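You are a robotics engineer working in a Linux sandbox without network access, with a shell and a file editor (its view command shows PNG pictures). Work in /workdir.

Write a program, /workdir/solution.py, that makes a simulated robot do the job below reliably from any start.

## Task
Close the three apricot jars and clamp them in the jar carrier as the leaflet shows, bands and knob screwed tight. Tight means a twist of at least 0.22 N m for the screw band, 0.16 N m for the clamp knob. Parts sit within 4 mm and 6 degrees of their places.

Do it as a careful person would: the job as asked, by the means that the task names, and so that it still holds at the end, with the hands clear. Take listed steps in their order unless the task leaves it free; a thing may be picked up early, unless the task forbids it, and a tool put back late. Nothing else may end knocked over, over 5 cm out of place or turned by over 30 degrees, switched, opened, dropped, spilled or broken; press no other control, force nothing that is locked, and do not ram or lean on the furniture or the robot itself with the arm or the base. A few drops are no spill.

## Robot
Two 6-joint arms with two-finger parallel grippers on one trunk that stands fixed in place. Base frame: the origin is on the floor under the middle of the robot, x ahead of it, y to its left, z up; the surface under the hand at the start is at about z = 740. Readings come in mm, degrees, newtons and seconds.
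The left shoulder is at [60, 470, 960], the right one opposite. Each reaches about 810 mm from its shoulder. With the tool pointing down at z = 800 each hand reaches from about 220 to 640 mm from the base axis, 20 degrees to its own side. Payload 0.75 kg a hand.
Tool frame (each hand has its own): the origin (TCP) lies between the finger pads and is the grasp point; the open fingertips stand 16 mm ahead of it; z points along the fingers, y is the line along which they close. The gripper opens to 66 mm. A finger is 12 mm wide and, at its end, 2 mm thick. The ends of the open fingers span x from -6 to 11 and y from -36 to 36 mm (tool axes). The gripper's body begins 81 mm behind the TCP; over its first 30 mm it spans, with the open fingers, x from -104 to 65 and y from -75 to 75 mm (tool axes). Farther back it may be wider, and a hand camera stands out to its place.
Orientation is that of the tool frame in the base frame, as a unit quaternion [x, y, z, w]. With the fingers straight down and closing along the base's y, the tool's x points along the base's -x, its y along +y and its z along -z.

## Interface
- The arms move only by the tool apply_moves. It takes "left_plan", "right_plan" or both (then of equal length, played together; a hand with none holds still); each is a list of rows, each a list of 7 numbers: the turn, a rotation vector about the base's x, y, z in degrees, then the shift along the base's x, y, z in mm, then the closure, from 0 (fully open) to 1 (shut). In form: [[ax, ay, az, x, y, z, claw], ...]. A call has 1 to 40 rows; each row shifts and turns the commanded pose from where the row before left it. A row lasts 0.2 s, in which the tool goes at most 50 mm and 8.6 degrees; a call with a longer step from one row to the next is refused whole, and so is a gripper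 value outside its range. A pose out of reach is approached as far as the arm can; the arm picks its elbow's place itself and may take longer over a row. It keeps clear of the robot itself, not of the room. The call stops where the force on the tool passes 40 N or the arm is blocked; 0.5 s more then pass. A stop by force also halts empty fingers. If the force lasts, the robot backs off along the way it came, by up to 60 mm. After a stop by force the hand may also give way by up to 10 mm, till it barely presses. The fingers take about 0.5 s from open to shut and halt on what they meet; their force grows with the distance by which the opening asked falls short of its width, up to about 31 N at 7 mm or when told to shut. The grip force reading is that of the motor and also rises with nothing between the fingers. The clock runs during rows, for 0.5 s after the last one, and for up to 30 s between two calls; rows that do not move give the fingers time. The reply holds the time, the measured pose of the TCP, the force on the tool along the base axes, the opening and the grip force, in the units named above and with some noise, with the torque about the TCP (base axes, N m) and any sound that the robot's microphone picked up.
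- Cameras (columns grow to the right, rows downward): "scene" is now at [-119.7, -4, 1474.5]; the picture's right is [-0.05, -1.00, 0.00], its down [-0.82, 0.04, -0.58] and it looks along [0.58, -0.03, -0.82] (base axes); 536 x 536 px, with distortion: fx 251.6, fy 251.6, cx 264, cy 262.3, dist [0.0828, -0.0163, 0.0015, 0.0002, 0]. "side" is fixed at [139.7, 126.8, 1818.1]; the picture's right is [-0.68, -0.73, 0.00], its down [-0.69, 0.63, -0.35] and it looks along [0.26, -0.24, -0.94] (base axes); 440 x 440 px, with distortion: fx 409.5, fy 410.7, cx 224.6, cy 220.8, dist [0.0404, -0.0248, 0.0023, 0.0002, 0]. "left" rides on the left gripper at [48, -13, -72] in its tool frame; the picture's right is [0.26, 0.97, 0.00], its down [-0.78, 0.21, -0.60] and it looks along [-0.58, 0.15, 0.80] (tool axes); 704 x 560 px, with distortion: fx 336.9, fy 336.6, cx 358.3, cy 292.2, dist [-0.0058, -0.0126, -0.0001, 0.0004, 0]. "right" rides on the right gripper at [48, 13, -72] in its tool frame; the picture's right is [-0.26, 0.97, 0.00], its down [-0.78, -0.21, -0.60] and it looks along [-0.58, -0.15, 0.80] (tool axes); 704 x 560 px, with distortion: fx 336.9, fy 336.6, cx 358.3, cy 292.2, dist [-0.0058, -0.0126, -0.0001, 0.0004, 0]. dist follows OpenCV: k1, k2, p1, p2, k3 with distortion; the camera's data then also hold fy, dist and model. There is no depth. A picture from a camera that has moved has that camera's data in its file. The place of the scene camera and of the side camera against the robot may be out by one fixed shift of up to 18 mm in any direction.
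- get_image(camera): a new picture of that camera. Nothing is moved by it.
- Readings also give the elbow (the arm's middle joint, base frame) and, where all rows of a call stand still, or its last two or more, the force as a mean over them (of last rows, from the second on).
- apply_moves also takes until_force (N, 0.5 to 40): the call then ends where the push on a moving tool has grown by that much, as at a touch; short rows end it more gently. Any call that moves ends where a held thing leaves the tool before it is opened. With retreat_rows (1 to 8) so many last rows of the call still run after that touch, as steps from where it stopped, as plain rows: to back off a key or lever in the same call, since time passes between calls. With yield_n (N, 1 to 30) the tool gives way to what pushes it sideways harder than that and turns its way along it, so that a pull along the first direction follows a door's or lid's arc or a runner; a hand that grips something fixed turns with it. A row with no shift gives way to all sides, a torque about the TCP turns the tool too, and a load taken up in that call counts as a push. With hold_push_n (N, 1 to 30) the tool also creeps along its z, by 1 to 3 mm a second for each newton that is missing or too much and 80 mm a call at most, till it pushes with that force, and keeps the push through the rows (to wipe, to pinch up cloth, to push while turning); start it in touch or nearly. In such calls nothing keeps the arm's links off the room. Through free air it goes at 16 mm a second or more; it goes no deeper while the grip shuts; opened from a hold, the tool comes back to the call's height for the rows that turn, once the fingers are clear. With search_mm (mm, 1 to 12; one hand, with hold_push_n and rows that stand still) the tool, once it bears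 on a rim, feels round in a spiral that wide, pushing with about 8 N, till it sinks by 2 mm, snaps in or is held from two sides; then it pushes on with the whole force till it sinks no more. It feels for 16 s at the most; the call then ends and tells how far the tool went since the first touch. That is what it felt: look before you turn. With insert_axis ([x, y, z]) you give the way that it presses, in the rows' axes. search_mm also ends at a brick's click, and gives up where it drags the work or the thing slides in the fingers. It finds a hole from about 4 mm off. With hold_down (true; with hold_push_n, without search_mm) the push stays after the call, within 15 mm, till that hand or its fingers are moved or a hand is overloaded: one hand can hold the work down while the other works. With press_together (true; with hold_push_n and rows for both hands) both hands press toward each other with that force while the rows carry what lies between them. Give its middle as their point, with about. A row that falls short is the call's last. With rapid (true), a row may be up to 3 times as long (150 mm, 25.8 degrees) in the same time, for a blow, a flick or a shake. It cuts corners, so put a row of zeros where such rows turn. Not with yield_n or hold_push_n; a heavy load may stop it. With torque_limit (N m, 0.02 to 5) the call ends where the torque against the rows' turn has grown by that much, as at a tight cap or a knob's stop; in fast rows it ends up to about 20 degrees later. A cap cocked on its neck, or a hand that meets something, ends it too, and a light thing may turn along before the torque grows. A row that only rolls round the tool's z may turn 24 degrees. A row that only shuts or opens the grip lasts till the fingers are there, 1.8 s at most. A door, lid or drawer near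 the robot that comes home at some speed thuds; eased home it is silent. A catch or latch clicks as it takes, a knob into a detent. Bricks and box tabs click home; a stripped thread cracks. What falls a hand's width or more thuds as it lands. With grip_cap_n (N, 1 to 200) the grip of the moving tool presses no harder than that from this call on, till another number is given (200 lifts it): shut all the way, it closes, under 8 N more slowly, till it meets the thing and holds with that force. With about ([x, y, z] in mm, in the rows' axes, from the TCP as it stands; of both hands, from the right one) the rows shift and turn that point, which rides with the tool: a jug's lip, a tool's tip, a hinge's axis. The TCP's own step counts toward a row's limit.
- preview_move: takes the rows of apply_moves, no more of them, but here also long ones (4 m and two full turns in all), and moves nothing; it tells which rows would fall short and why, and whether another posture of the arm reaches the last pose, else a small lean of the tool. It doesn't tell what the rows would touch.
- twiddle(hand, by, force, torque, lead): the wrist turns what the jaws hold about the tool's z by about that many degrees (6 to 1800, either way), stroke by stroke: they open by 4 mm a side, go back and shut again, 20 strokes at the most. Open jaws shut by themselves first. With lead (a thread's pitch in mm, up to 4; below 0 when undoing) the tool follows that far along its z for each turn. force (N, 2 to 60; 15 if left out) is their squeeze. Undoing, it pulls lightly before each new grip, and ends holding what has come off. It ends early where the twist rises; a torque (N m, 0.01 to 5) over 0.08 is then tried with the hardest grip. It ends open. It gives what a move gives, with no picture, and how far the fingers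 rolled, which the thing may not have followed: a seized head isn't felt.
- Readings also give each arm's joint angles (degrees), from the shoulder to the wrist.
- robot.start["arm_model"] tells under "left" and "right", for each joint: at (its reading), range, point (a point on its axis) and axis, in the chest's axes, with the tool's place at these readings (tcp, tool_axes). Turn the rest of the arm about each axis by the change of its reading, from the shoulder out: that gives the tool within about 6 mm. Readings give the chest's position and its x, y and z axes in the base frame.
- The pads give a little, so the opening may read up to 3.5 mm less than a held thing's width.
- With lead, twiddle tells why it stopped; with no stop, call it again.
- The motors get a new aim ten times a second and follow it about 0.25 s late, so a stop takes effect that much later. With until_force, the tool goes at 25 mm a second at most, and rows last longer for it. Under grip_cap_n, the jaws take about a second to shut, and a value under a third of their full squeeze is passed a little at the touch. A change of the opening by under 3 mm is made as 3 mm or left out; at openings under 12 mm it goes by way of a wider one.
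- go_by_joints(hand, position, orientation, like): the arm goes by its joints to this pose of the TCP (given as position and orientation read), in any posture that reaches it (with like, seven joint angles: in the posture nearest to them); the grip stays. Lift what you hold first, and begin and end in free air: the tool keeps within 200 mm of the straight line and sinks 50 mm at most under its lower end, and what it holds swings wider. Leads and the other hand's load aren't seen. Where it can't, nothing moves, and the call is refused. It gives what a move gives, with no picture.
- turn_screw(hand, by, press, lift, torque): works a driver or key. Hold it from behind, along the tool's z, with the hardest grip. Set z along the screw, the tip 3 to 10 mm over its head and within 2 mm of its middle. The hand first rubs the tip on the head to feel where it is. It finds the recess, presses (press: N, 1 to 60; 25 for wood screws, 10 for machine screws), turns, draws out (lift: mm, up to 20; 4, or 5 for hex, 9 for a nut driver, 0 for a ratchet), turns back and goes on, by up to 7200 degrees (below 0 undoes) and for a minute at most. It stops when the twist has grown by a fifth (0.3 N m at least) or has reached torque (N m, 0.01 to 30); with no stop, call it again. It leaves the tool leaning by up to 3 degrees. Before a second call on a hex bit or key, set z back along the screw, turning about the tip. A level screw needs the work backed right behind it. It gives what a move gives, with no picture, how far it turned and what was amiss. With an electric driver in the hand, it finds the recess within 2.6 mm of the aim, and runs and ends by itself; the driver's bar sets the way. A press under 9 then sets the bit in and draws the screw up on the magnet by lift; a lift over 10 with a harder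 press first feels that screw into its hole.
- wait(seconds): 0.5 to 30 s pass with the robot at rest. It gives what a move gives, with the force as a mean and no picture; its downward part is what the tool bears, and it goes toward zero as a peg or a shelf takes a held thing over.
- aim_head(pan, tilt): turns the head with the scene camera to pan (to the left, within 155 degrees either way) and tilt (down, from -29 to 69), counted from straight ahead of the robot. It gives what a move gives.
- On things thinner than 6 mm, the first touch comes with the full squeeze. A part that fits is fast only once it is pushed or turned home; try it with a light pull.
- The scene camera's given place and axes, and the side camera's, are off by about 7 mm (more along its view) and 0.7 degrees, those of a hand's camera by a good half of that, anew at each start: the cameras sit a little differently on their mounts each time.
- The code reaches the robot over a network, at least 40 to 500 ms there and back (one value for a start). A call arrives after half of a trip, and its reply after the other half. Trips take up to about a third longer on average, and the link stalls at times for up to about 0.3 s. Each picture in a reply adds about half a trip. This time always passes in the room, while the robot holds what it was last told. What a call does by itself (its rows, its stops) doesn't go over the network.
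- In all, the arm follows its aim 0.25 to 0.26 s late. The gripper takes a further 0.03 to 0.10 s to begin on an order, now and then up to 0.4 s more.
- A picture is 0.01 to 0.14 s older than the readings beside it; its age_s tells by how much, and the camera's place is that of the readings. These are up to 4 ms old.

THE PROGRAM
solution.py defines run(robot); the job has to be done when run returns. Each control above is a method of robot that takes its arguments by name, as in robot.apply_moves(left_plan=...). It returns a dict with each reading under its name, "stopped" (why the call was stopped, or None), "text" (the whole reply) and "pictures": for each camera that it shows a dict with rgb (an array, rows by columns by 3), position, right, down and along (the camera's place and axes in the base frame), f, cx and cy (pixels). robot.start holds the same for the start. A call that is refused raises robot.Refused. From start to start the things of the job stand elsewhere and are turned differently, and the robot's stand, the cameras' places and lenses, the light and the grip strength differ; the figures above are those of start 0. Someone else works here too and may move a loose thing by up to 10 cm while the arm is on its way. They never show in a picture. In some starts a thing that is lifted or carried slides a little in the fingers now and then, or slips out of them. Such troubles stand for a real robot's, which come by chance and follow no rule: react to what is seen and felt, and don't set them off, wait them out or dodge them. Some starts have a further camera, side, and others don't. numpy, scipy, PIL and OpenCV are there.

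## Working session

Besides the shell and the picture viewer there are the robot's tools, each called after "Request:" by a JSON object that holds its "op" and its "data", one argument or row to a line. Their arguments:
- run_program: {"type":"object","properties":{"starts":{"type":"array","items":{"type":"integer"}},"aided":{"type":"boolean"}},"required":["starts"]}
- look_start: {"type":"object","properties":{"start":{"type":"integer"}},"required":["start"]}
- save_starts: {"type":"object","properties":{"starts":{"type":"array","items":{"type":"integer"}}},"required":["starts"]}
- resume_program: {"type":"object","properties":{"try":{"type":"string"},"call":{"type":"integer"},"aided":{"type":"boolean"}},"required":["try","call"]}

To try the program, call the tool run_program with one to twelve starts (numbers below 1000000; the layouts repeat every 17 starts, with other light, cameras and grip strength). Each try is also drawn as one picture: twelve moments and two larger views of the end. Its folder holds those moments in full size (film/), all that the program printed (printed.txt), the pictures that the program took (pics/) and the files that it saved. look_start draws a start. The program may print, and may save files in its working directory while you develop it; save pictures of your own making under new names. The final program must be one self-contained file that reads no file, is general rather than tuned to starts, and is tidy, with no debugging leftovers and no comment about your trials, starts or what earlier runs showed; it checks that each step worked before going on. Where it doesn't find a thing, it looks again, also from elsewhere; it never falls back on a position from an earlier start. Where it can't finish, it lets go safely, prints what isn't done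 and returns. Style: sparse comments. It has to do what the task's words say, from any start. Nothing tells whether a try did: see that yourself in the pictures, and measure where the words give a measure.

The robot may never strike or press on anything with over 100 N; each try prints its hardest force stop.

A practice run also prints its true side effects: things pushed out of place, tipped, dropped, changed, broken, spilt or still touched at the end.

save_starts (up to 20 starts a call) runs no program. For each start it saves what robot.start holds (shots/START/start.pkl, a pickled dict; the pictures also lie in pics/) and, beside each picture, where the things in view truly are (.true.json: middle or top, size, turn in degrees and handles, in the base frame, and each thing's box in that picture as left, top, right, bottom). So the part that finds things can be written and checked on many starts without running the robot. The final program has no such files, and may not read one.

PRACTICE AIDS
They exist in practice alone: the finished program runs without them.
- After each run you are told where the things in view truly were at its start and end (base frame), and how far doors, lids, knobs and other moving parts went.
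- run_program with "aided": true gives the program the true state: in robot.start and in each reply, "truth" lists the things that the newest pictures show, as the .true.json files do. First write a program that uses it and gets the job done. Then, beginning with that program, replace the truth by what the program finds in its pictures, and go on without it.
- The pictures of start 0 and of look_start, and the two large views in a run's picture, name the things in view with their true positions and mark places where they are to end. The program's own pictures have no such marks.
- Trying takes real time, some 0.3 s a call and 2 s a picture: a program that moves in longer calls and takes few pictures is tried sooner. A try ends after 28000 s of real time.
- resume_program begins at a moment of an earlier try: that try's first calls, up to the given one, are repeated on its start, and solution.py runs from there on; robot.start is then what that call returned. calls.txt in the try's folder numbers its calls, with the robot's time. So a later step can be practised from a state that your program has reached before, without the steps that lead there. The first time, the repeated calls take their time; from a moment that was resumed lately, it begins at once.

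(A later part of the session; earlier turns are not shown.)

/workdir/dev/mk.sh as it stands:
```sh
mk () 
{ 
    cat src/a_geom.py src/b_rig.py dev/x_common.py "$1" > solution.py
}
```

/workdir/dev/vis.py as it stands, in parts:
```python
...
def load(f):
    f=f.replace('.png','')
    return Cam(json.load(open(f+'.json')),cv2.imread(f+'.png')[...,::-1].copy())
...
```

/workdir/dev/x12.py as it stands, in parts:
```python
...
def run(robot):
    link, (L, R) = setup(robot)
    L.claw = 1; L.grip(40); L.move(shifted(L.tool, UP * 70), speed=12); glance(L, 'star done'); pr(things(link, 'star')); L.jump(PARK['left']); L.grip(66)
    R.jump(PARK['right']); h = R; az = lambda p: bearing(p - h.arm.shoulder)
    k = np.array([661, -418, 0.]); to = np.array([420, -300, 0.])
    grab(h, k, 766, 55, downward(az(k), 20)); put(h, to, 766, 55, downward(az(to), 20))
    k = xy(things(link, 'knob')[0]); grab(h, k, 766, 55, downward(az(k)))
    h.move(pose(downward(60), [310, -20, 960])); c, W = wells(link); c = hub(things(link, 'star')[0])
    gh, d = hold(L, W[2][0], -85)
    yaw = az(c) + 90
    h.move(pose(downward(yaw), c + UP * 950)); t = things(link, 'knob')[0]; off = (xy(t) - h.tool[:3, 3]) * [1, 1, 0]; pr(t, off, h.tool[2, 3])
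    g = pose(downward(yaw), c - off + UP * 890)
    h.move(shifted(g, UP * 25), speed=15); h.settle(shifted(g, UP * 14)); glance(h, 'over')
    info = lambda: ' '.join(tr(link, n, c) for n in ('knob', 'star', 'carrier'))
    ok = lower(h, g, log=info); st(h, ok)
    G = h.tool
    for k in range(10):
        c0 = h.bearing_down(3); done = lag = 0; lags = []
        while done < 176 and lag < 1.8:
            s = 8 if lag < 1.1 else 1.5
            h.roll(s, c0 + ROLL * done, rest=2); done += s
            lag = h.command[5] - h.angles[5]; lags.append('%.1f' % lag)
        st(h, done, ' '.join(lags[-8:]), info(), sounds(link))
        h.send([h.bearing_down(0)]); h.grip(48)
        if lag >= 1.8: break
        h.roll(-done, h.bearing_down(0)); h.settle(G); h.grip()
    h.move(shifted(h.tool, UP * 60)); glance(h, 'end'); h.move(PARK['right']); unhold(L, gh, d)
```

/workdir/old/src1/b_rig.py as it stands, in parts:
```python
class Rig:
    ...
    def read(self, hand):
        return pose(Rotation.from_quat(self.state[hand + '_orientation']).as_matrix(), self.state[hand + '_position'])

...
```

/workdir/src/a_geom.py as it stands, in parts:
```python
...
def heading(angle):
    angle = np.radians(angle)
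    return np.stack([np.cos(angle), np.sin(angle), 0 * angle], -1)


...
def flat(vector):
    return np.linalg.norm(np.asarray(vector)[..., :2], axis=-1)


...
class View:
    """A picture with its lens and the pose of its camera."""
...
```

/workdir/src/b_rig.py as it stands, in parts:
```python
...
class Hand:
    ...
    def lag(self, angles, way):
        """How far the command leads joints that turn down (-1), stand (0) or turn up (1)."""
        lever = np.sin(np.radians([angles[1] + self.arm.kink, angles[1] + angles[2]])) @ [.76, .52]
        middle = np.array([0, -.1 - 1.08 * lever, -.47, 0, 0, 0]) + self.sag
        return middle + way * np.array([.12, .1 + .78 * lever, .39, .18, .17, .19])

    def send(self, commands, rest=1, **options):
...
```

```bash
cd /workdir; cat runs/029_start2/out.txt | cut -c1-220; tail -1 runs/029_start2/calls.txt
```

```text
[{'name': 'clamp star', 'centre': [295.0, 17.0, 856.0], 'size': [148.0, 128.0, 16.0], 'yaw': 31.0, 'tilt': 0, 'foot_top_z': [848.0, 864.0]}]
1260 r [ 660.6 -418.   766.2] [19.5  1.6] y4 Fz -1.3 Mz -0.05 w 34.3 got
1283 r [ 418.5 -301.4  765.6] [-0.1 -0.1] y25 Fz 4.1 Mz 0.02 w 34.3 got
1300 l [275.6  53.5 805.3] [  5.1 -56.7] y-86 Fz 2.6 Mz -0.08 w 66.0 holder [-0.3  1.8  2.6]
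1301 l [276.   53.4 805.3] [  5.2 -56.7] y-85 Fz 0.1 Mz -0.17 w 55.2 holds [0.5 1.9 0.1] apri 275,47 y-88 t0 z748-838
{'name': 'clamp knob', 'centre': [305.0, 2.0, 938.0], 'size': [36.0, 36.0, 28.0], 'yaw': 67.0, 'tilt': 0, 'foot_top_z': [924.0, 952.0]} [-1.59 -0.32 -0.  ] 948.7604547861788
1312 r [305.8   5.  902.9] [0.1 0.2] y153 Fz 4.7 Mz -0.01 w 34.3 knob 305,5 y68 t1 z878-906 star 295,17 y31 t0 z848-864 carr 303,3 y-89 t0 z740-872
1313 r [305.1   3.2 898.2] [-0.3 -0.6] y153 Fz -0.9 Mz -0.02 w 34.3 knob 304,3 y68 t0 z873-902 star 295,17 y31 t0 z848-864 carr 303,3 y-89 t0 z740-872
1314 r [303.8   2.4 896.4] [ 0. -0.] y153 Fz 0.0 Mz -0.08 w 34.3 knob 303,3 y69 t0 z871-899 star 295,16 y31 t0 z848-864 carr 303,3 y-89 t0 z740-872
1315 r [304.1   2.7 896.3] [0.1 0.1] y153 Fz 12.6 Mz -0.04 w 34.3 knob 303,3 y69 t0 z871-899 star 295,16 y31 t0 z848-864 carr 303,3 y-89 t0 z740-872
1316 r [304.1   2.7 896.3] [0.1 0.1] y153 Fz 13.1 Mz -0.06 w 34.3 knob 303,3 y69 t0 z871-899 star 295,16 y31 t0 z848-864 carr 303,3 y-89 t0 z740-872
1316 r [304.1   2.7 896.3] [0.1 0.1] y153 Fz 13.1 Mz -0.06 w 34.3 False
1350 r [303.9   2.6 895.4] [0.2 0.3] y-23 Fz 7.2 Mz 0.03 w 34.3 176 0.6 0.5 0.3 0.2 0.6 0.5 0.3 0.2 knob 303,3 y-107 t0 z871-899 star 295,17 y31 t0 z848-864 carr 303,3 y-89 t0 z740-872 []
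1395 r [303.7   2.5 896.4] [0.2 0.3] y-23 Fz 5.4 Mz 0.02 w 34.1 176 0.5 0.3 0.1 0.3 0.0 0.2 0.1 -0.0 knob 303,3 y77 t0 z870-898 star 295,16 y31 t0 z848-864 carr 303,3 y-89 t0 z740-872 []
1438 r [304.    2.2 895.6] [0.  0.5] y-23 Fz 6.5 Mz 0.03 w 34.3 176 0.5 0.2 0.3 0.1 0.0 0.2 -0.1 -0.0 knob 303,3 y-99 t0 z869-897 star 295,17 y31 t0 z848-864 carr 303,3 y-89 t0 z740-872 []
1483 r [304.1   2.1 895.1] [0.3 0.5] y-23 Fz 9.0 Mz 0.04 w 34.3 176 0.6 0.3 0.3 0.1 -0.1 0.2 0.3 0.0 knob 303,3 y86 t0 z869-897 star 295,17 y31 t0 z848-864 carr 303,3 y-89 t0 z740-872 []
1539 r [304.2   2.  895.9] [-0.5  0.3] y-23 Fz 10.8 Mz 0.02 w 34.3 176 0.2 0.2 0.0 0.3 0.4 0.3 0.1 0.1 knob 303,2 y-90 t0 z868-896 star 295,16 y31 t0 z848-864 carr 303,2 y-89 t0 z740-872 []
1584 r [304.4   1.9 895.7] [-0.4  0. ] y-23 Fz 6.0 Mz 0.07 w 34.1 176 -0.0 0.4 0.4 0.3 0.3 0.3 0.2 -0.0 knob 303,2 y94 t0 z868-896 star 295,16 y31 t0 z848-864 carr 303,2 y-89 t0 z740-872 []
1635 r [304.4   1.8 894.8] [-0.9  0.1] y-23 Fz 5.8 Mz 0.11 w 34.3 176 0.2 0.4 -0.0 0.3 0.2 0.4 0.3 0.3 knob 303,2 y-82 t0 z867-895 star 295,16 y31 t0 z848-864 carr 303,2 y-89 t0 z740-872 []
1686 r [304.2   2.2 895.1] [-1.3  0.2] y-23 Fz 12.5 Mz 0.07 w 34.3 176 0.1 0.1 0.3 0.2 0.2 0.4 0.1 0.1 knob 303,2 y102 t0 z866-894 star 295,17 y31 t0 z848-864 carr 303,2 y-89 t0 z740-872 []
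1732 r [304.1   1.9 894.3] [-0.8  0.3] y-23 Fz 5.8 Mz 0.08 w 34.3 176 -0.1 0.1 0.2 0.2 0.3 0.3 -0.0 0.1 knob 302,2 y-73 t0 z866-894 star 295,17 y31 t0 z848-864 carr 302,2 y-89 t0 z740-872 []
1780 r [303.3   2.5 896.6] [-0.6  0.1] y-23 Fz 7.6 Mz 0.02 w 33.8 176 0.1 0.0 -0.1 0.3 0.4 0.0 -0.0 -0.0 knob 302,3 y111 t0 z865-893 star 295,17 y31 t0 z848-864 carr 302,2 y-89 t0 z740-872 []
1158 1793.5 s apply_moves
```

```bash
cd /workdir; sed -i 's/yaw = az(c) + 90/yaw = az(c) + 140/; s/done < 176 and lag < 1.8/done < 280 and lag < 3.2/; s/if lag >= 1.8: break/if lag >= 3.2: break/; s/s = 8 if lag < 1.1 else 1.5/s = 40 if k < 6 else 8 if lag < 1.1 else 1.5/; s/lags\[-8:\]/lags[-16:]/' dev/x12.py; . dev/mk.sh; mk dev/x12.py
```

```text
(no output)
```

Request:
{"op": "resume_program", "data": {
  "try": "027_start2",
  "call": 812,
  "aided": true
}}

```text
start 2: the program crashed; ended at 1326 s after 57 calls; force stops 1, the hardest at 40 N; side effects: jc jar0 is still touched; jc knob is still touched; picture: runs/030_start2/film.png
truly, at the start (base frame, mm): jar carrier middle [322.0, -8.0, 806.0], turned -107.0 degrees; apricot jar middle [558.0, 253.0, 785.0], turned -51.0 degrees; sealing lid middle [456.0, -439.0, 746.0], turned 53.0 degrees; apricot jar middle [416.0, 312.0, 785.0], turned -140.0 degrees; sealing lid middle [655.0, -175.0, 746.0], turned -157.0 degrees; apricot jar middle [520.0, 368.0, 785.0], turned -161.0 degrees; sealing lid middle [302.0, -317.0, 746.0], turned -44.0 degrees; clamp star middle [592.0, 21.0, 748.0], turned 115.0 degrees; screw band middle [539.0, -178.0, 750.0], turned 121.0 degrees; screw band middle [724.0, -322.0, 750.0], turned 127.0 degrees; screw band middle [457.0, -276.0, 750.0], turned -89.0 degrees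; clamp knob middle [661.0, -418.0, 754.0], turned -81.0 degrees
truly, at the end (base frame, mm): jar carrier middle [303.0, 3.0, 806.0], turned -89.0 degrees; apricot jar middle [275.0, 47.0, 793.0], turned -88.0 degrees; sealing lid middle [277.0, -42.0, 838.0], turned 110.0 degrees; apricot jar middle [354.0, 4.0, 793.0], turned -111.0 degrees; sealing lid middle [276.0, 47.0, 839.0], turned -66.0 degrees; apricot jar middle [277.0, -42.0, 793.0], turned 93.0 degrees; sealing lid middle [354.0, 4.0, 838.0], turned -72.0 degrees; clamp star middle [294.0, 17.0, 856.0], turned 31.0 degrees; screw band middle [354.0, 4.0, 838.0], turned -88.0 degrees; screw band middle [275.0, 47.0, 838.0], turned 37.0 degrees; screw band middle [277.0, -42.0, 838.0], turned 124.0 degrees; clamp knob middle [302.0, 2.0, 887.0], turned 122.0 degrees
Traceback (most recent call last):
  File "solution.py", line 510, in run
    ok = lower(h, g, log=info); st(h, ok)
  File "solution.py", line 421, in lower
    h.nudge(g, free=False)
    ~~~~~~~^^^^^^^^^^^^^^^
  File "solution.py", line 342, in nudge
    self.send([start + step + self.lag(angles, way)])
    ~~~~~~~~~^^^^^^^^^^^^^^^^^^^^^^^^^^^^^^^^^^^^^^^^
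  File "solution.py", line 301, in send
    raise Trouble(f'the {self.side} arm was stopped: {stopped}')
<run_path>.Trouble: the right arm was stopped: stopped in row 2 (right hand): the force on the tool passed its limit at 40 N (the readings are from after the stop); the commanded pose is now the measured one
```

```bash
cd /workdir; cat runs/030_start2/out.txt | cut -c1-250 | tail -9; tail -1 runs/030_start2/calls.txt
```

```text
[{'name': 'clamp star', 'centre': [295.0, 17.0, 856.0], 'size': [148.0, 128.0, 16.0], 'yaw': 31.0, 'tilt': 0, 'foot_top_z': [848.0, 864.0]}]
1262 r [ 660.4 -418.4  765.8] [19.4  1.6] y5 Fz -0.3 Mz 0.03 w 34.3 got
1291 r [ 418.7 -299.   766.8] [-0.1 -0. ] y25 Fz 0.3 Mz 0.0 w 34.3 got
1306 l [275.6  52.8 804.8] [  4.8 -56.8] y-85 Fz 5.8 Mz -0.15 w 66.0 holder [-3.1  4.6  5.8]
1308 l [276.   52.7 804.7] [  4.8 -56.8] y-85 Fz 4.9 Mz -0.09 w 55.2 holds [-1.8  4.9  4.9] apri 275,47 y-88 t0 z748-838
{'name': 'clamp knob', 'centre': [305.0, 2.0, 937.0], 'size': [36.0, 36.0, 28.0], 'yaw': 117.0, 'tilt': 0, 'foot_top_z': [923.0, 951.0]} [ 0.33  0.16 -0.  ] 948.3452269729528
1325 r [303.7   4.  900.9] [0.2 0.2] y-157 Fz 3.4 Mz -0.02 w 34.3 knob 304,5 y117 t0 z876-904 star 295,17 y31 t0 z848-864 carr 303,3 y-89 t0 z740-872
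869 1326.0 s apply_moves
```

```bash
cd /workdir; python3 - <<'EOF'
s=open('src/b_rig.py').read()
s=s.replace("self.send([start + step + self.lag(angles, way)])","self.send([start + part * step + self.lag(angles, way) for part in (.1, .4, .7, 1)])")
open('src/b_rig.py','w').write(s)
EOF
. dev/mk.sh; mk dev/x12.py
```

```text
(no output)
```

Request:
{"op": "resume_program", "data": {
  "try": "027_start2",
  "call": 812,
  "aided": true
}}

```text
start 2: the program ran to its end; ended at 1704 s after 243 calls; force stops 0; side effects: none; picture: runs/031_start2/film.png
truly, at the start (base frame, mm): jar carrier middle [322.0, -8.0, 806.0], turned -107.0 degrees; apricot jar middle [558.0, 253.0, 785.0], turned -51.0 degrees; sealing lid middle [456.0, -439.0, 746.0], turned 53.0 degrees; apricot jar middle [416.0, 312.0, 785.0], turned -140.0 degrees; sealing lid middle [655.0, -175.0, 746.0], turned -157.0 degrees; apricot jar middle [520.0, 368.0, 785.0], turned -161.0 degrees; sealing lid middle [302.0, -317.0, 746.0], turned -44.0 degrees; clamp star middle [592.0, 21.0, 748.0], turned 115.0 degrees; screw band middle [539.0, -178.0, 750.0], turned 121.0 degrees; screw band middle [724.0, -322.0, 750.0], turned 127.0 degrees; screw band middle [457.0, -276.0, 750.0], turned -89.0 degrees; clamp knob middle [661.0, -418.0, 754.0], turned -81.0 degrees
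truly, at the end (base frame, mm): jar carrier middle [303.0, 3.0, 806.0], turned -90.0 degrees; apricot jar middle [276.0, 48.0, 793.0], turned -88.0 degrees; sealing lid middle [276.0, -42.0, 838.0], turned 110.0 degrees; apricot jar middle [354.0, 4.0, 793.0], turned -111.0 degrees; sealing lid middle [276.0, 48.0, 838.0], turned -66.0 degrees; apricot jar middle [276.0, -42.0, 793.0], turned 93.0 degrees; sealing lid middle [354.0, 5.0, 838.0], turned -72.0 degrees; clamp star middle [295.0, 17.0, 856.0], turned 31.0 degrees; screw band middle [354.0, 4.0, 838.0], turned -88.0 degrees; screw band middle [276.0, 48.0, 838.0], turned 37.0 degrees; screw band middle [276.0, -42.0, 838.0], turned 123.0 degrees; clamp knob middle [303.0, 3.0, 879.0], turned -148.0 degrees
```

```bash
cd /workdir; cat runs/031_start2/out.txt | cut -c1-250 | tail -15; tail -1 runs/031_start2/calls.txt
```

```text
1326 l [275.5  53.  805.6] [  4.7 -56.8] y-89 Fz -0.4 Mz -0.06 w 66.0 holder [-0.2  0.5 -0.4]
1327 l [276.   53.4 805.8] [  4.7 -56.8] y-85 Fz 0.4 Mz 0.13 w 55.2 holds [-1.2  1.   0.4] apri 275,48 y-88 t0 z748-838
{'name': 'clamp knob', 'centre': [304.0, 4.0, 938.0], 'size': [36.0, 36.0, 28.0], 'yaw': 118.0, 'tilt': 0, 'foot_top_z': [924.0, 952.0]} [-0.7   0.47 -0.  ] 949.3682991994282
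1344 r [304.2   2.9 898.1] [-0.2 -0.3] y-157 Fz -1.6 Mz 0.01 w 34.3 knob 303,3 y118 t5 z871-902 star 295,17 y31 t0 z848-864 carr 303,3 y-89 t0 z740-872
1346 r [304.    3.1 897.5] [-0.1 -0.1] y-157 Fz 0.1 Mz 0.0 w 34.3 knob 303,3 y118 t4 z871-902 star 295,17 y31 t0 z848-864 carr 303,3 y-89 t0 z740-872
1347 r [304.1   3.4 897.3] [0.1 0.2] y-157 Fz 13.6 Mz -0.01 w 34.3 knob 303,3 y118 t4 z871-902 star 295,17 y31 t0 z848-864 carr 303,3 y-89 t0 z740-872
1347 r [304.1   3.4 897.3] [0.1 0.2] y-157 Fz 13.6 Mz -0.01 w 34.3 False
1364 r [304.2   2.2 895.8] [-0.4 -0.2] y-76 Fz 6.1 Mz 0.04 w 34.3 280 0.3 0.5 0.6 0.7 0.8 0.8 1.0 knob 303,3 y-161 t0 z871-899 star 295,17 y31 t0 z848-864 carr 303,3 y-89 t0 z740-872 []
1396 r [304.1   3.4 895.7] [-0.8 -0.4] y-77 Fz 2.5 Mz 0.07 w 34.3 280 0.3 0.6 0.7 0.5 0.5 0.6 0.7 knob 303,3 y-81 t0 z870-898 star 295,17 y31 t0 z848-864 carr 303,3 y-89 t0 z740-872 []
1442 r [303.7   4.3 897.2] [-0.2 -0.2] y-77 Fz 3.4 Mz 0.03 w 34.3 280 0.3 0.5 0.7 0.6 0.7 1.0 0.4 knob 303,3 y1 t0 z869-897 star 295,17 y31 t0 z848-864 carr 303,3 y-89 t0 z740-872 []
1480 r [304.    3.6 896.3] [-0.5 -0. ] y-77 Fz 5.8 Mz 0.07 w 34.3 280 0.4 0.3 0.3 0.6 0.7 0.9 0.8 knob 303,3 y82 t0 z868-896 star 295,17 y31 t0 z848-864 carr 303,3 y-89 t0 z740-872 []
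1511 r [303.6   3.8 898.2] [-0.1  0.2] y-76 Fz 6.6 Mz 0.03 w 34.1 280 0.4 0.3 0.6 0.6 0.9 0.7 0.8 knob 303,3 y163 t0 z867-895 star 295,17 y31 t0 z848-864 carr 303,3 y-89 t0 z740-872 []
1560 r [304.2   3.3 895.3] [-0.2  0.3] y-77 Fz 9.8 Mz 0.08 w 34.3 280 1.1 1.0 1.1 1.1 1.0 1.1 1.1 knob 303,3 y-116 t0 z866-894 star 295,17 y31 t0 z848-864 carr 303,3 y-89 t0 z740-872 []
1631 r [303.7   4.  897.1] [-0.   0.4] y-80 Fz 12.1 Mz 0.05 w 33.8 283.0 0.9 1.1 0.9 1.1 1.0 1.1 1.0 1.1 0.8 0.9 0.9 1.1 0.8 0.8 0.9 0.7 knob 303,3 y-37 t0 z865-893 star 295,17 y31 t0 z848-864 carr 303,3 y-89 t0 z740-872 []
1688 r [304.    2.9 896.9] [-0.2 -0.5] y91 Fz 5.8 Mz 0.67 w 33.8 115.5 0.3 0.8 1.6 1.7 1.8 2.0 2.4 2.4 2.1 2.4 2.6 2.2 2.4 2.8 2.9 4.3 knob 303,3 y-148 t0 z865-893 star 295,17 y31 t0 z848-864 carr 303,3 y-90 t0 z740-872 []
1055 1704.0 s go_by_joints
```

```bash
cd /workdir; cat > dev/d.py <<'EOF'
import pickle,json,glob,sys,time
exec(open('/workdir/src/a_geom.py').read())
np.set_printoptions(precision=1, suppress=True, linewidth=200)
def V(d): v=View.__new__(View); v.__dict__.update(d); return v
def layout(n):
    T={}
    for f in glob.glob(f'/workdir/shots/{n}/pics/*.true.json'):
        j=json.load(open(f)); j=j if isinstance(j,list) else j['things']
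        for t in j: T[(t['name'],tuple(t['centre']))]=t
    return list(T.values())
def sheet(ims,cols,sc=1,out='/workdir/tmp/m.png',labels=None):
    ims=[cv2.resize(np.ascontiguousarray(i),None,fx=sc,fy=sc,interpolation=cv2.INTER_AREA if sc<1 else cv2.INTER_LINEAR) for i in ims]
    H=max(i.shape[0] for i in ims);W=max(i.shape[1] for i in ims); o=np.zeros(((len(ims)+cols-1)//cols*H,cols*W,3),np.uint8)
    for k,i in enumerate(ims):
        if i.ndim==2: i=np.dstack([i]*3)
        i=np.ascontiguousarray(np.clip(i,0,255).astype(np.uint8))
        if labels: cv2.putText(i,str(labels[k]),(3,13),0,.45,(255,255,0),1)
        o[k//cols*H:k//cols*H+i.shape[0],k%cols*W:k%cols*W+i.shape[1]]=i
    cv2.imwrite(out,o[...,::-1])
EOF
cat > tmp/q.py <<'EOF'
exec(open('dev/d.py').read())
A=[t for n in range(17) for t in layout(n)]
for k in sorted({t['name'] for t in A}):
    P=np.array([t['centre'] for t in A if t['name']==k]); print(k,len(P),P.min(0),P.max(0))
m=[]
for n in range(17):
    L=[t for t in layout(n) if t['name']!='leaflet']; R={'jar carrier':88,'apricot jar':28,'sealing lid':22.5,'screw band':27,'clamp knob':18,'clamp star':80}
    for t in L:
        if 'star' in t['name']: t['centre']=list(np.array(t['centre'])-16.1*heading(t['yaw']+90))
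    g=sorted((flat(np.array(a['centre'])-b['centre'])-R[a['name']]-R[b['name']],a['name'][-4:],b['name'][-4:]) for i,a in enumerate(L) for b in L[:i])
    blk=[t['name'][-4:] for t in L if 'carr' not in t['name'] and flat(np.array(t['centre'])-[305,0,0])<88+R[t['name']]+15]
    lf=[t for t in layout(n) if t['name']=='leaflet']
    print(n,['%d %s %s'%x for x in g[:2]],'block',blk,lf[0]['centre'],lf[0]['size'],lf[0]['yaw'])
S=pickle.load(open('runs/018_start2/shots.pkl','rb')); print([s[0] for s in S])
pickd=[next(s for s in S if s[0]==a+' '+b) for b in ('apricot','lid','band') for a in ('hover','got','over')]
sheet([s[1]['rgb'][::-1,::-1] for s in pickd],3,.68)
EOF
python3 tmp/q.py
```

```text
apricot jar 51 [ 260. -260.  785.] [656. 578. 785.]
clamp knob 17 [ 315. -493.  754.] [726. 196. 754.]
clamp star 17 [528.  21. 748.] [662. 546. 748.]
jar carrier 17 [ 322. -185.  806.] [593. 112. 806.]
screw band 51 [ 287. -589.  750.] [724.  42. 750.]
sealing lid 51 [ 265. -594.  746.] [738. 236. 746.]Traceback (most recent call last):
  File "/workdir/tmp/q.py", line 13, in <module>
    print(n,['%d %s %s'%x for x in g[:2]],'block',blk,lf[0]['centre'],lf[0]['size'],lf[0]['yaw'])
                                                      ~~^^^
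IndexError: list index out of range
```

View /workdir/tmp/m.png

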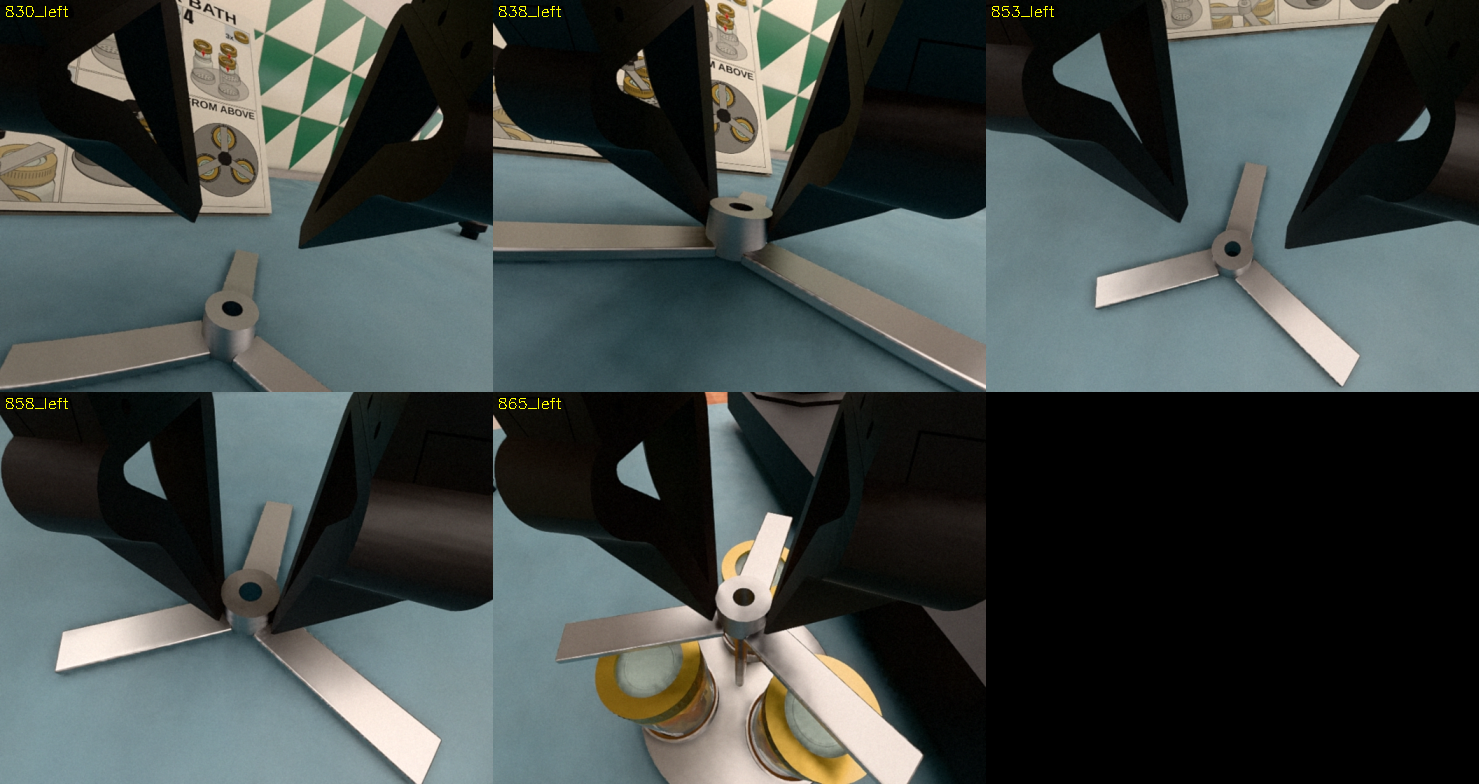

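```bash
cd /workdir; sed -i "s/,lf\[0\]\['centre'\],lf\[0\]\['size'\],lf\[0\]\['yaw'\])/)/; /^for k in sorted/,+1d" tmp/q.py; python3 tmp/q.py
```

```text
0 ['31 band  jar', '44 knob band'] block []
1 ['36 band  jar', '40  jar  jar'] block []
2 ['62  jar  jar', '65  jar  jar'] block []
3 ['21 knob  lid', '35 knob rier'] block [' jar', 'band']
4 ['27 band band', '30 band  jar'] block [' jar', 'band']
5 ['66 knob rier', '67 band  lid'] block [' jar']
6 ['26 band  lid', '39 band  lid'] block [' jar', ' jar']
7 ['37  jar rier', '40 band  lid'] block ['band']
8 ['30 band band', '43 knob band'] block [' lid']
9 ['57 band band', '67 band band'] block []
10 ['23 star  jar', '55 star  jar'] block [' jar']
11 ['34  lid  lid', '36 band  lid'] block [' jar']
12 ['38 knob band', '39 band band'] block []
13 ['49  lid  lid', '63  lid  jar'] block []
14 ['27 knob  lid', '40 knob  lid'] block [' jar']
15 ['44 knob band', '51 band  lid'] block [' lid']
16 ['36 band band', '53 knob rier'] block []
['hover carrier', 'got carrier', 'hover apricot', 'got apricot', 'over apricot', 'done apricot', 'hover apricot', 'got apricot', 'over apricot', 'done apricot', 'hover apricot', 'got apricot', 'peek apricot', 'over apricot', 'done apricot', 'hover lid', 'got lid', 'hover lid', 'got lid', 'peek lid', 'over lid', 'done lid', 'hover lid', 'got lid', 'peek lid', 'over lid', 'done lid', 'hover lid', 'got lid', 'over lid', 'done lid', 'hover band', 'got band', 'hover band', 'got band', 'peek band', 'over band', 'done band', 'hover band', 'got band', 'peek band', 'over band', 'done band', 'hover band', 'got band', 'over band', 'done band']
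```

View /workdir/tmp/m.png

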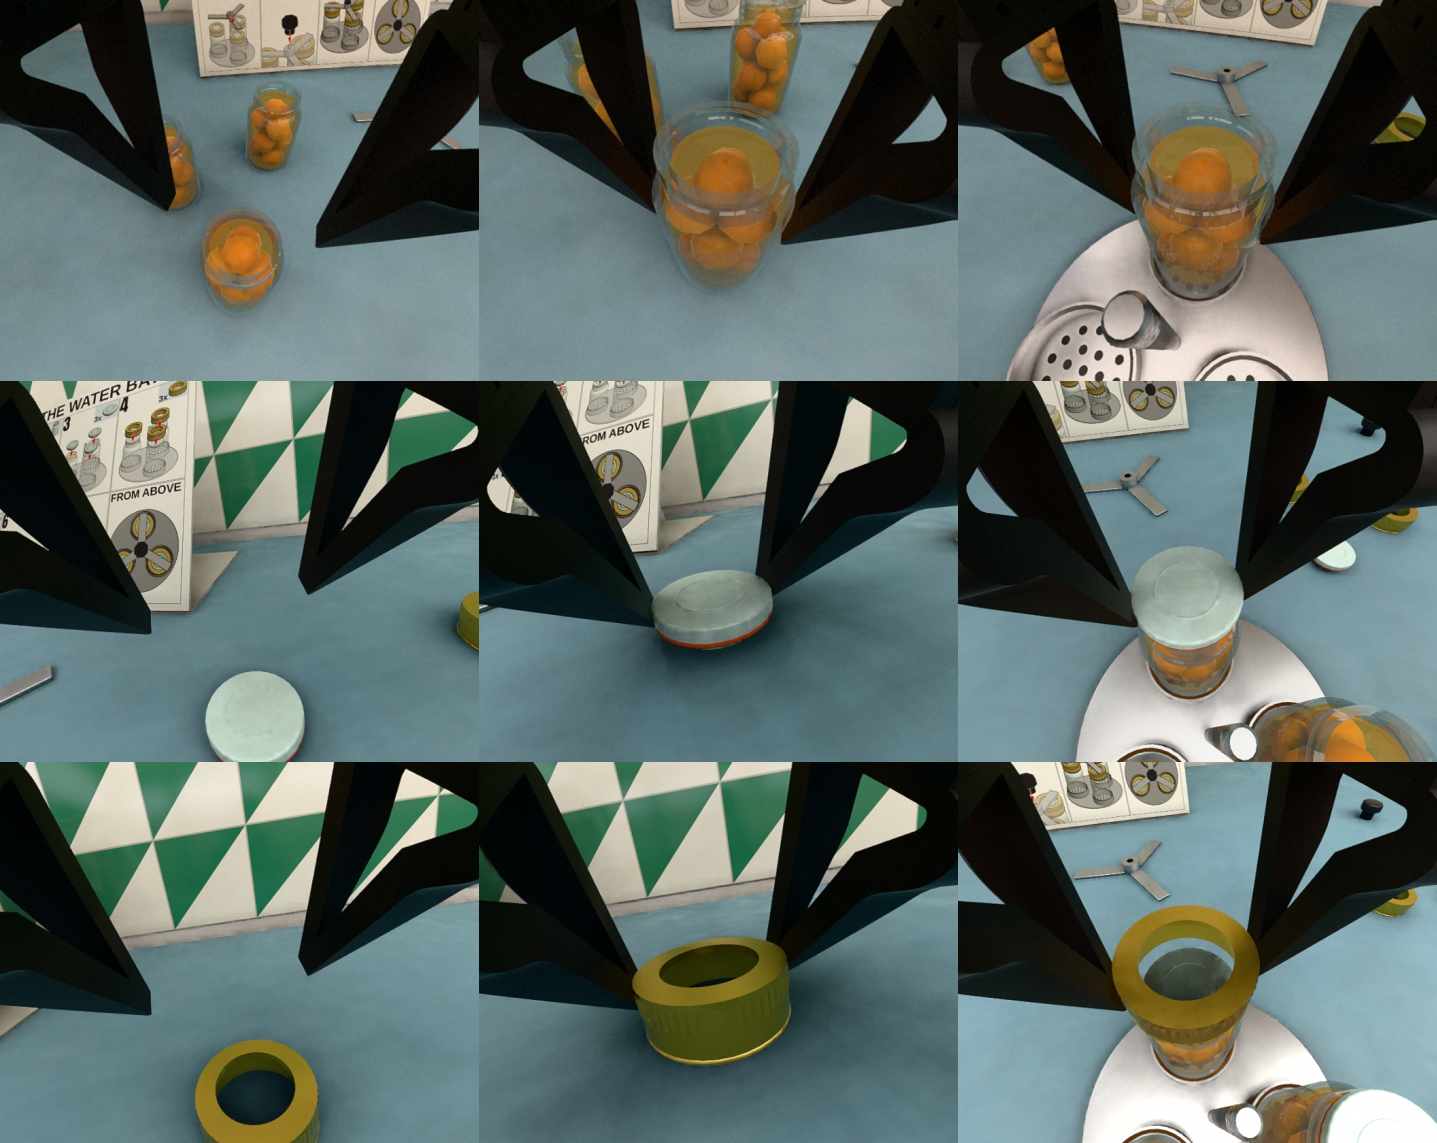

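```bash
cd /workdir; grep -n "def do_cal" -A32 old/x_common.py | cut -c1-200; cat > tmp/q.py <<'EOF'
exec(open('dev/d.py').read())
for n in range(17):
    s=pickle.load(open(f'shots/{n}/start.pkl','rb')); print(n,s['left_position'],s['right_position'],end='; ')
print(s.keys())
EOF
python3 tmp/q.py
```

```text
18:def do_cal(rig, C, n=7):
19-    rng = np.random.default_rng(1); S = []; stand = None
20-    for h in HANDS: rig.move(h, PARK[h])
21-    for h in HANDS:
22-        arm = rig.arms[h]; k = 0
23-        for roll in np.linspace(-80, 80, n):
24-            while True:
25-                R = downward(bearing(C - arm.shoulder) + rng.uniform(-15, 15), rng.uniform(-25, 20)) @ turn([rng.uniform(-12, 12), 0, 0]) @ turn([0, 0, roll + rng.uniform(-20, 20)])
26-                look = R @ [-.58 + rng.uniform(0, .45), rng.uniform(-.1, .1), .8]; look /= np.linalg.norm(look)
27-                g = pose(R, C - look * rng.uniform(240, 330) - R @ [48, 0, -72])
28-                if g[2, 3] > 915 and g[0, 3] > 220 and arm.stretch(g) < 590 and look[2] < -.65: break
29-            rig.move(h, g); v = rig.look(h); m = match_dots(v, C, 740)
30-            if m is None: continue
31-            num, px, p = m
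32-            if stand is None: stand = p
33-            S.append((v, 0, cKDTree(DOTS).query(DOTS[num] @ turn(UP * 120 * round((p[2] - stand[2]) / 120)).T)[1], px))
34-        rig.move(h, PARK[h])
35-    o = calibrate(rig.arms, S, [stand], 740.)
36-    pr(len(S), o, [a.error.tolist() for a in rig.arms.values()])
37-    return o
38-def observe(rig, h, target, dist=150, az=None, el=15):
39-    arm = rig.arms[h]; target = np.array(target, float)
40-    az = bearing(target - arm.shoulder) if az is None else az
41-    R = downward(az, 90 - el - 22)
42-    look = heading(az) * np.cos(np.radians(el)) - UP * np.sin(np.radians(el))
43-    rig.move(h, pose(R, target - look * dist - R @ [48, 0, -72]))
44-ERR2 = [[-1.2032213205469882, -0.35291534459403423, 0.036373068601964396, 3.586345693462221, -0.20652849949798452, 0.8284979075465004, -0.3990908584073367, 0.40445391608508213, -0.0942945523236166,
45-def resumed(robot, claws=(0, 0)):
46-    s = dict(robot.start); pr([k for k in s if k not in ('text',)], list(s.get('pictures', {})))
47-    if 'arm_model' not in s or len(s.get('pictures', {})) < 3:
48-        s0 = pickle.load(open('/workdir/shots/2/start.pkl', 'rb'))
49-        class R: start = s0
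50-        rig = Rig(R); rig.robot = robot
0 [351.1, 12.0, 952.7] [398.1, -326.5, 1006.2]; 1 [327.0, 133.3, 1054.3] [322.5, -142.8, 1017.0]; 2 [283.9, 51.6, 1053.6] [426.6, -282.4, 1024.1]; 3 [326.8, 134.4, 1057.2] [313.7, -162.8, 1037.6]; 4 [322.4, 143.9, 1053.8] [389.4, -148.0, 954.2]; 5 [262.9, 119.7, 1082.2] [335.8, -106.7, 1023.1]; 6 [346.0, 64.9, 974.7] [390.1, -280.7, 1017.6]; 7 [328.6, 129.8, 985.4] [368.7, -195.5, 1029.7]; 8 [341.0, 90.1, 1026.0] [313.6, -162.0, 1056.9]; 9 [340.4, 93.2, 1035.8] [338.4, -245.1, 1075.7]; 10 [285.1, 40.6, 1069.1] [403.4, -405.6, 1065.3]; 11 [344.6, 71.7, 990.6] [366.8, -199.1, 1011.8]; 12 [326.3, 133.9, 1022.7] [312.9, -163.4, 1079.3]; 13 [366.7, 198.6, 991.5] [272.3, -94.3, 1066.0]; 14 [284.4, 51.0, 1044.7] [411.8, -276.7, 1017.6]; 15 [321.7, 146.8, 1028.9] [381.2, -168.5, 976.6]; 16 [320.1, 150.2, 1061.7] [319.0, -151.0, 1032.3]; dict_keys(['stopped', 'text', 'time_s', 'left_position', 'left_orientation', 'left_contact_force', 'left_moment', 'left_gripper_width', 'left_grasp_force', 'left_joint angles', 'left_elbow', 'right_position', 'right_orientation', 'right_contact_force', 'right_moment', 'right_gripper_width', 'right_grasp_force', 'right_joint angles', 'right_elbow', 'chest position', 'chest axes', 'head pan, tilt', 'pictures', 'arm_model'])
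```

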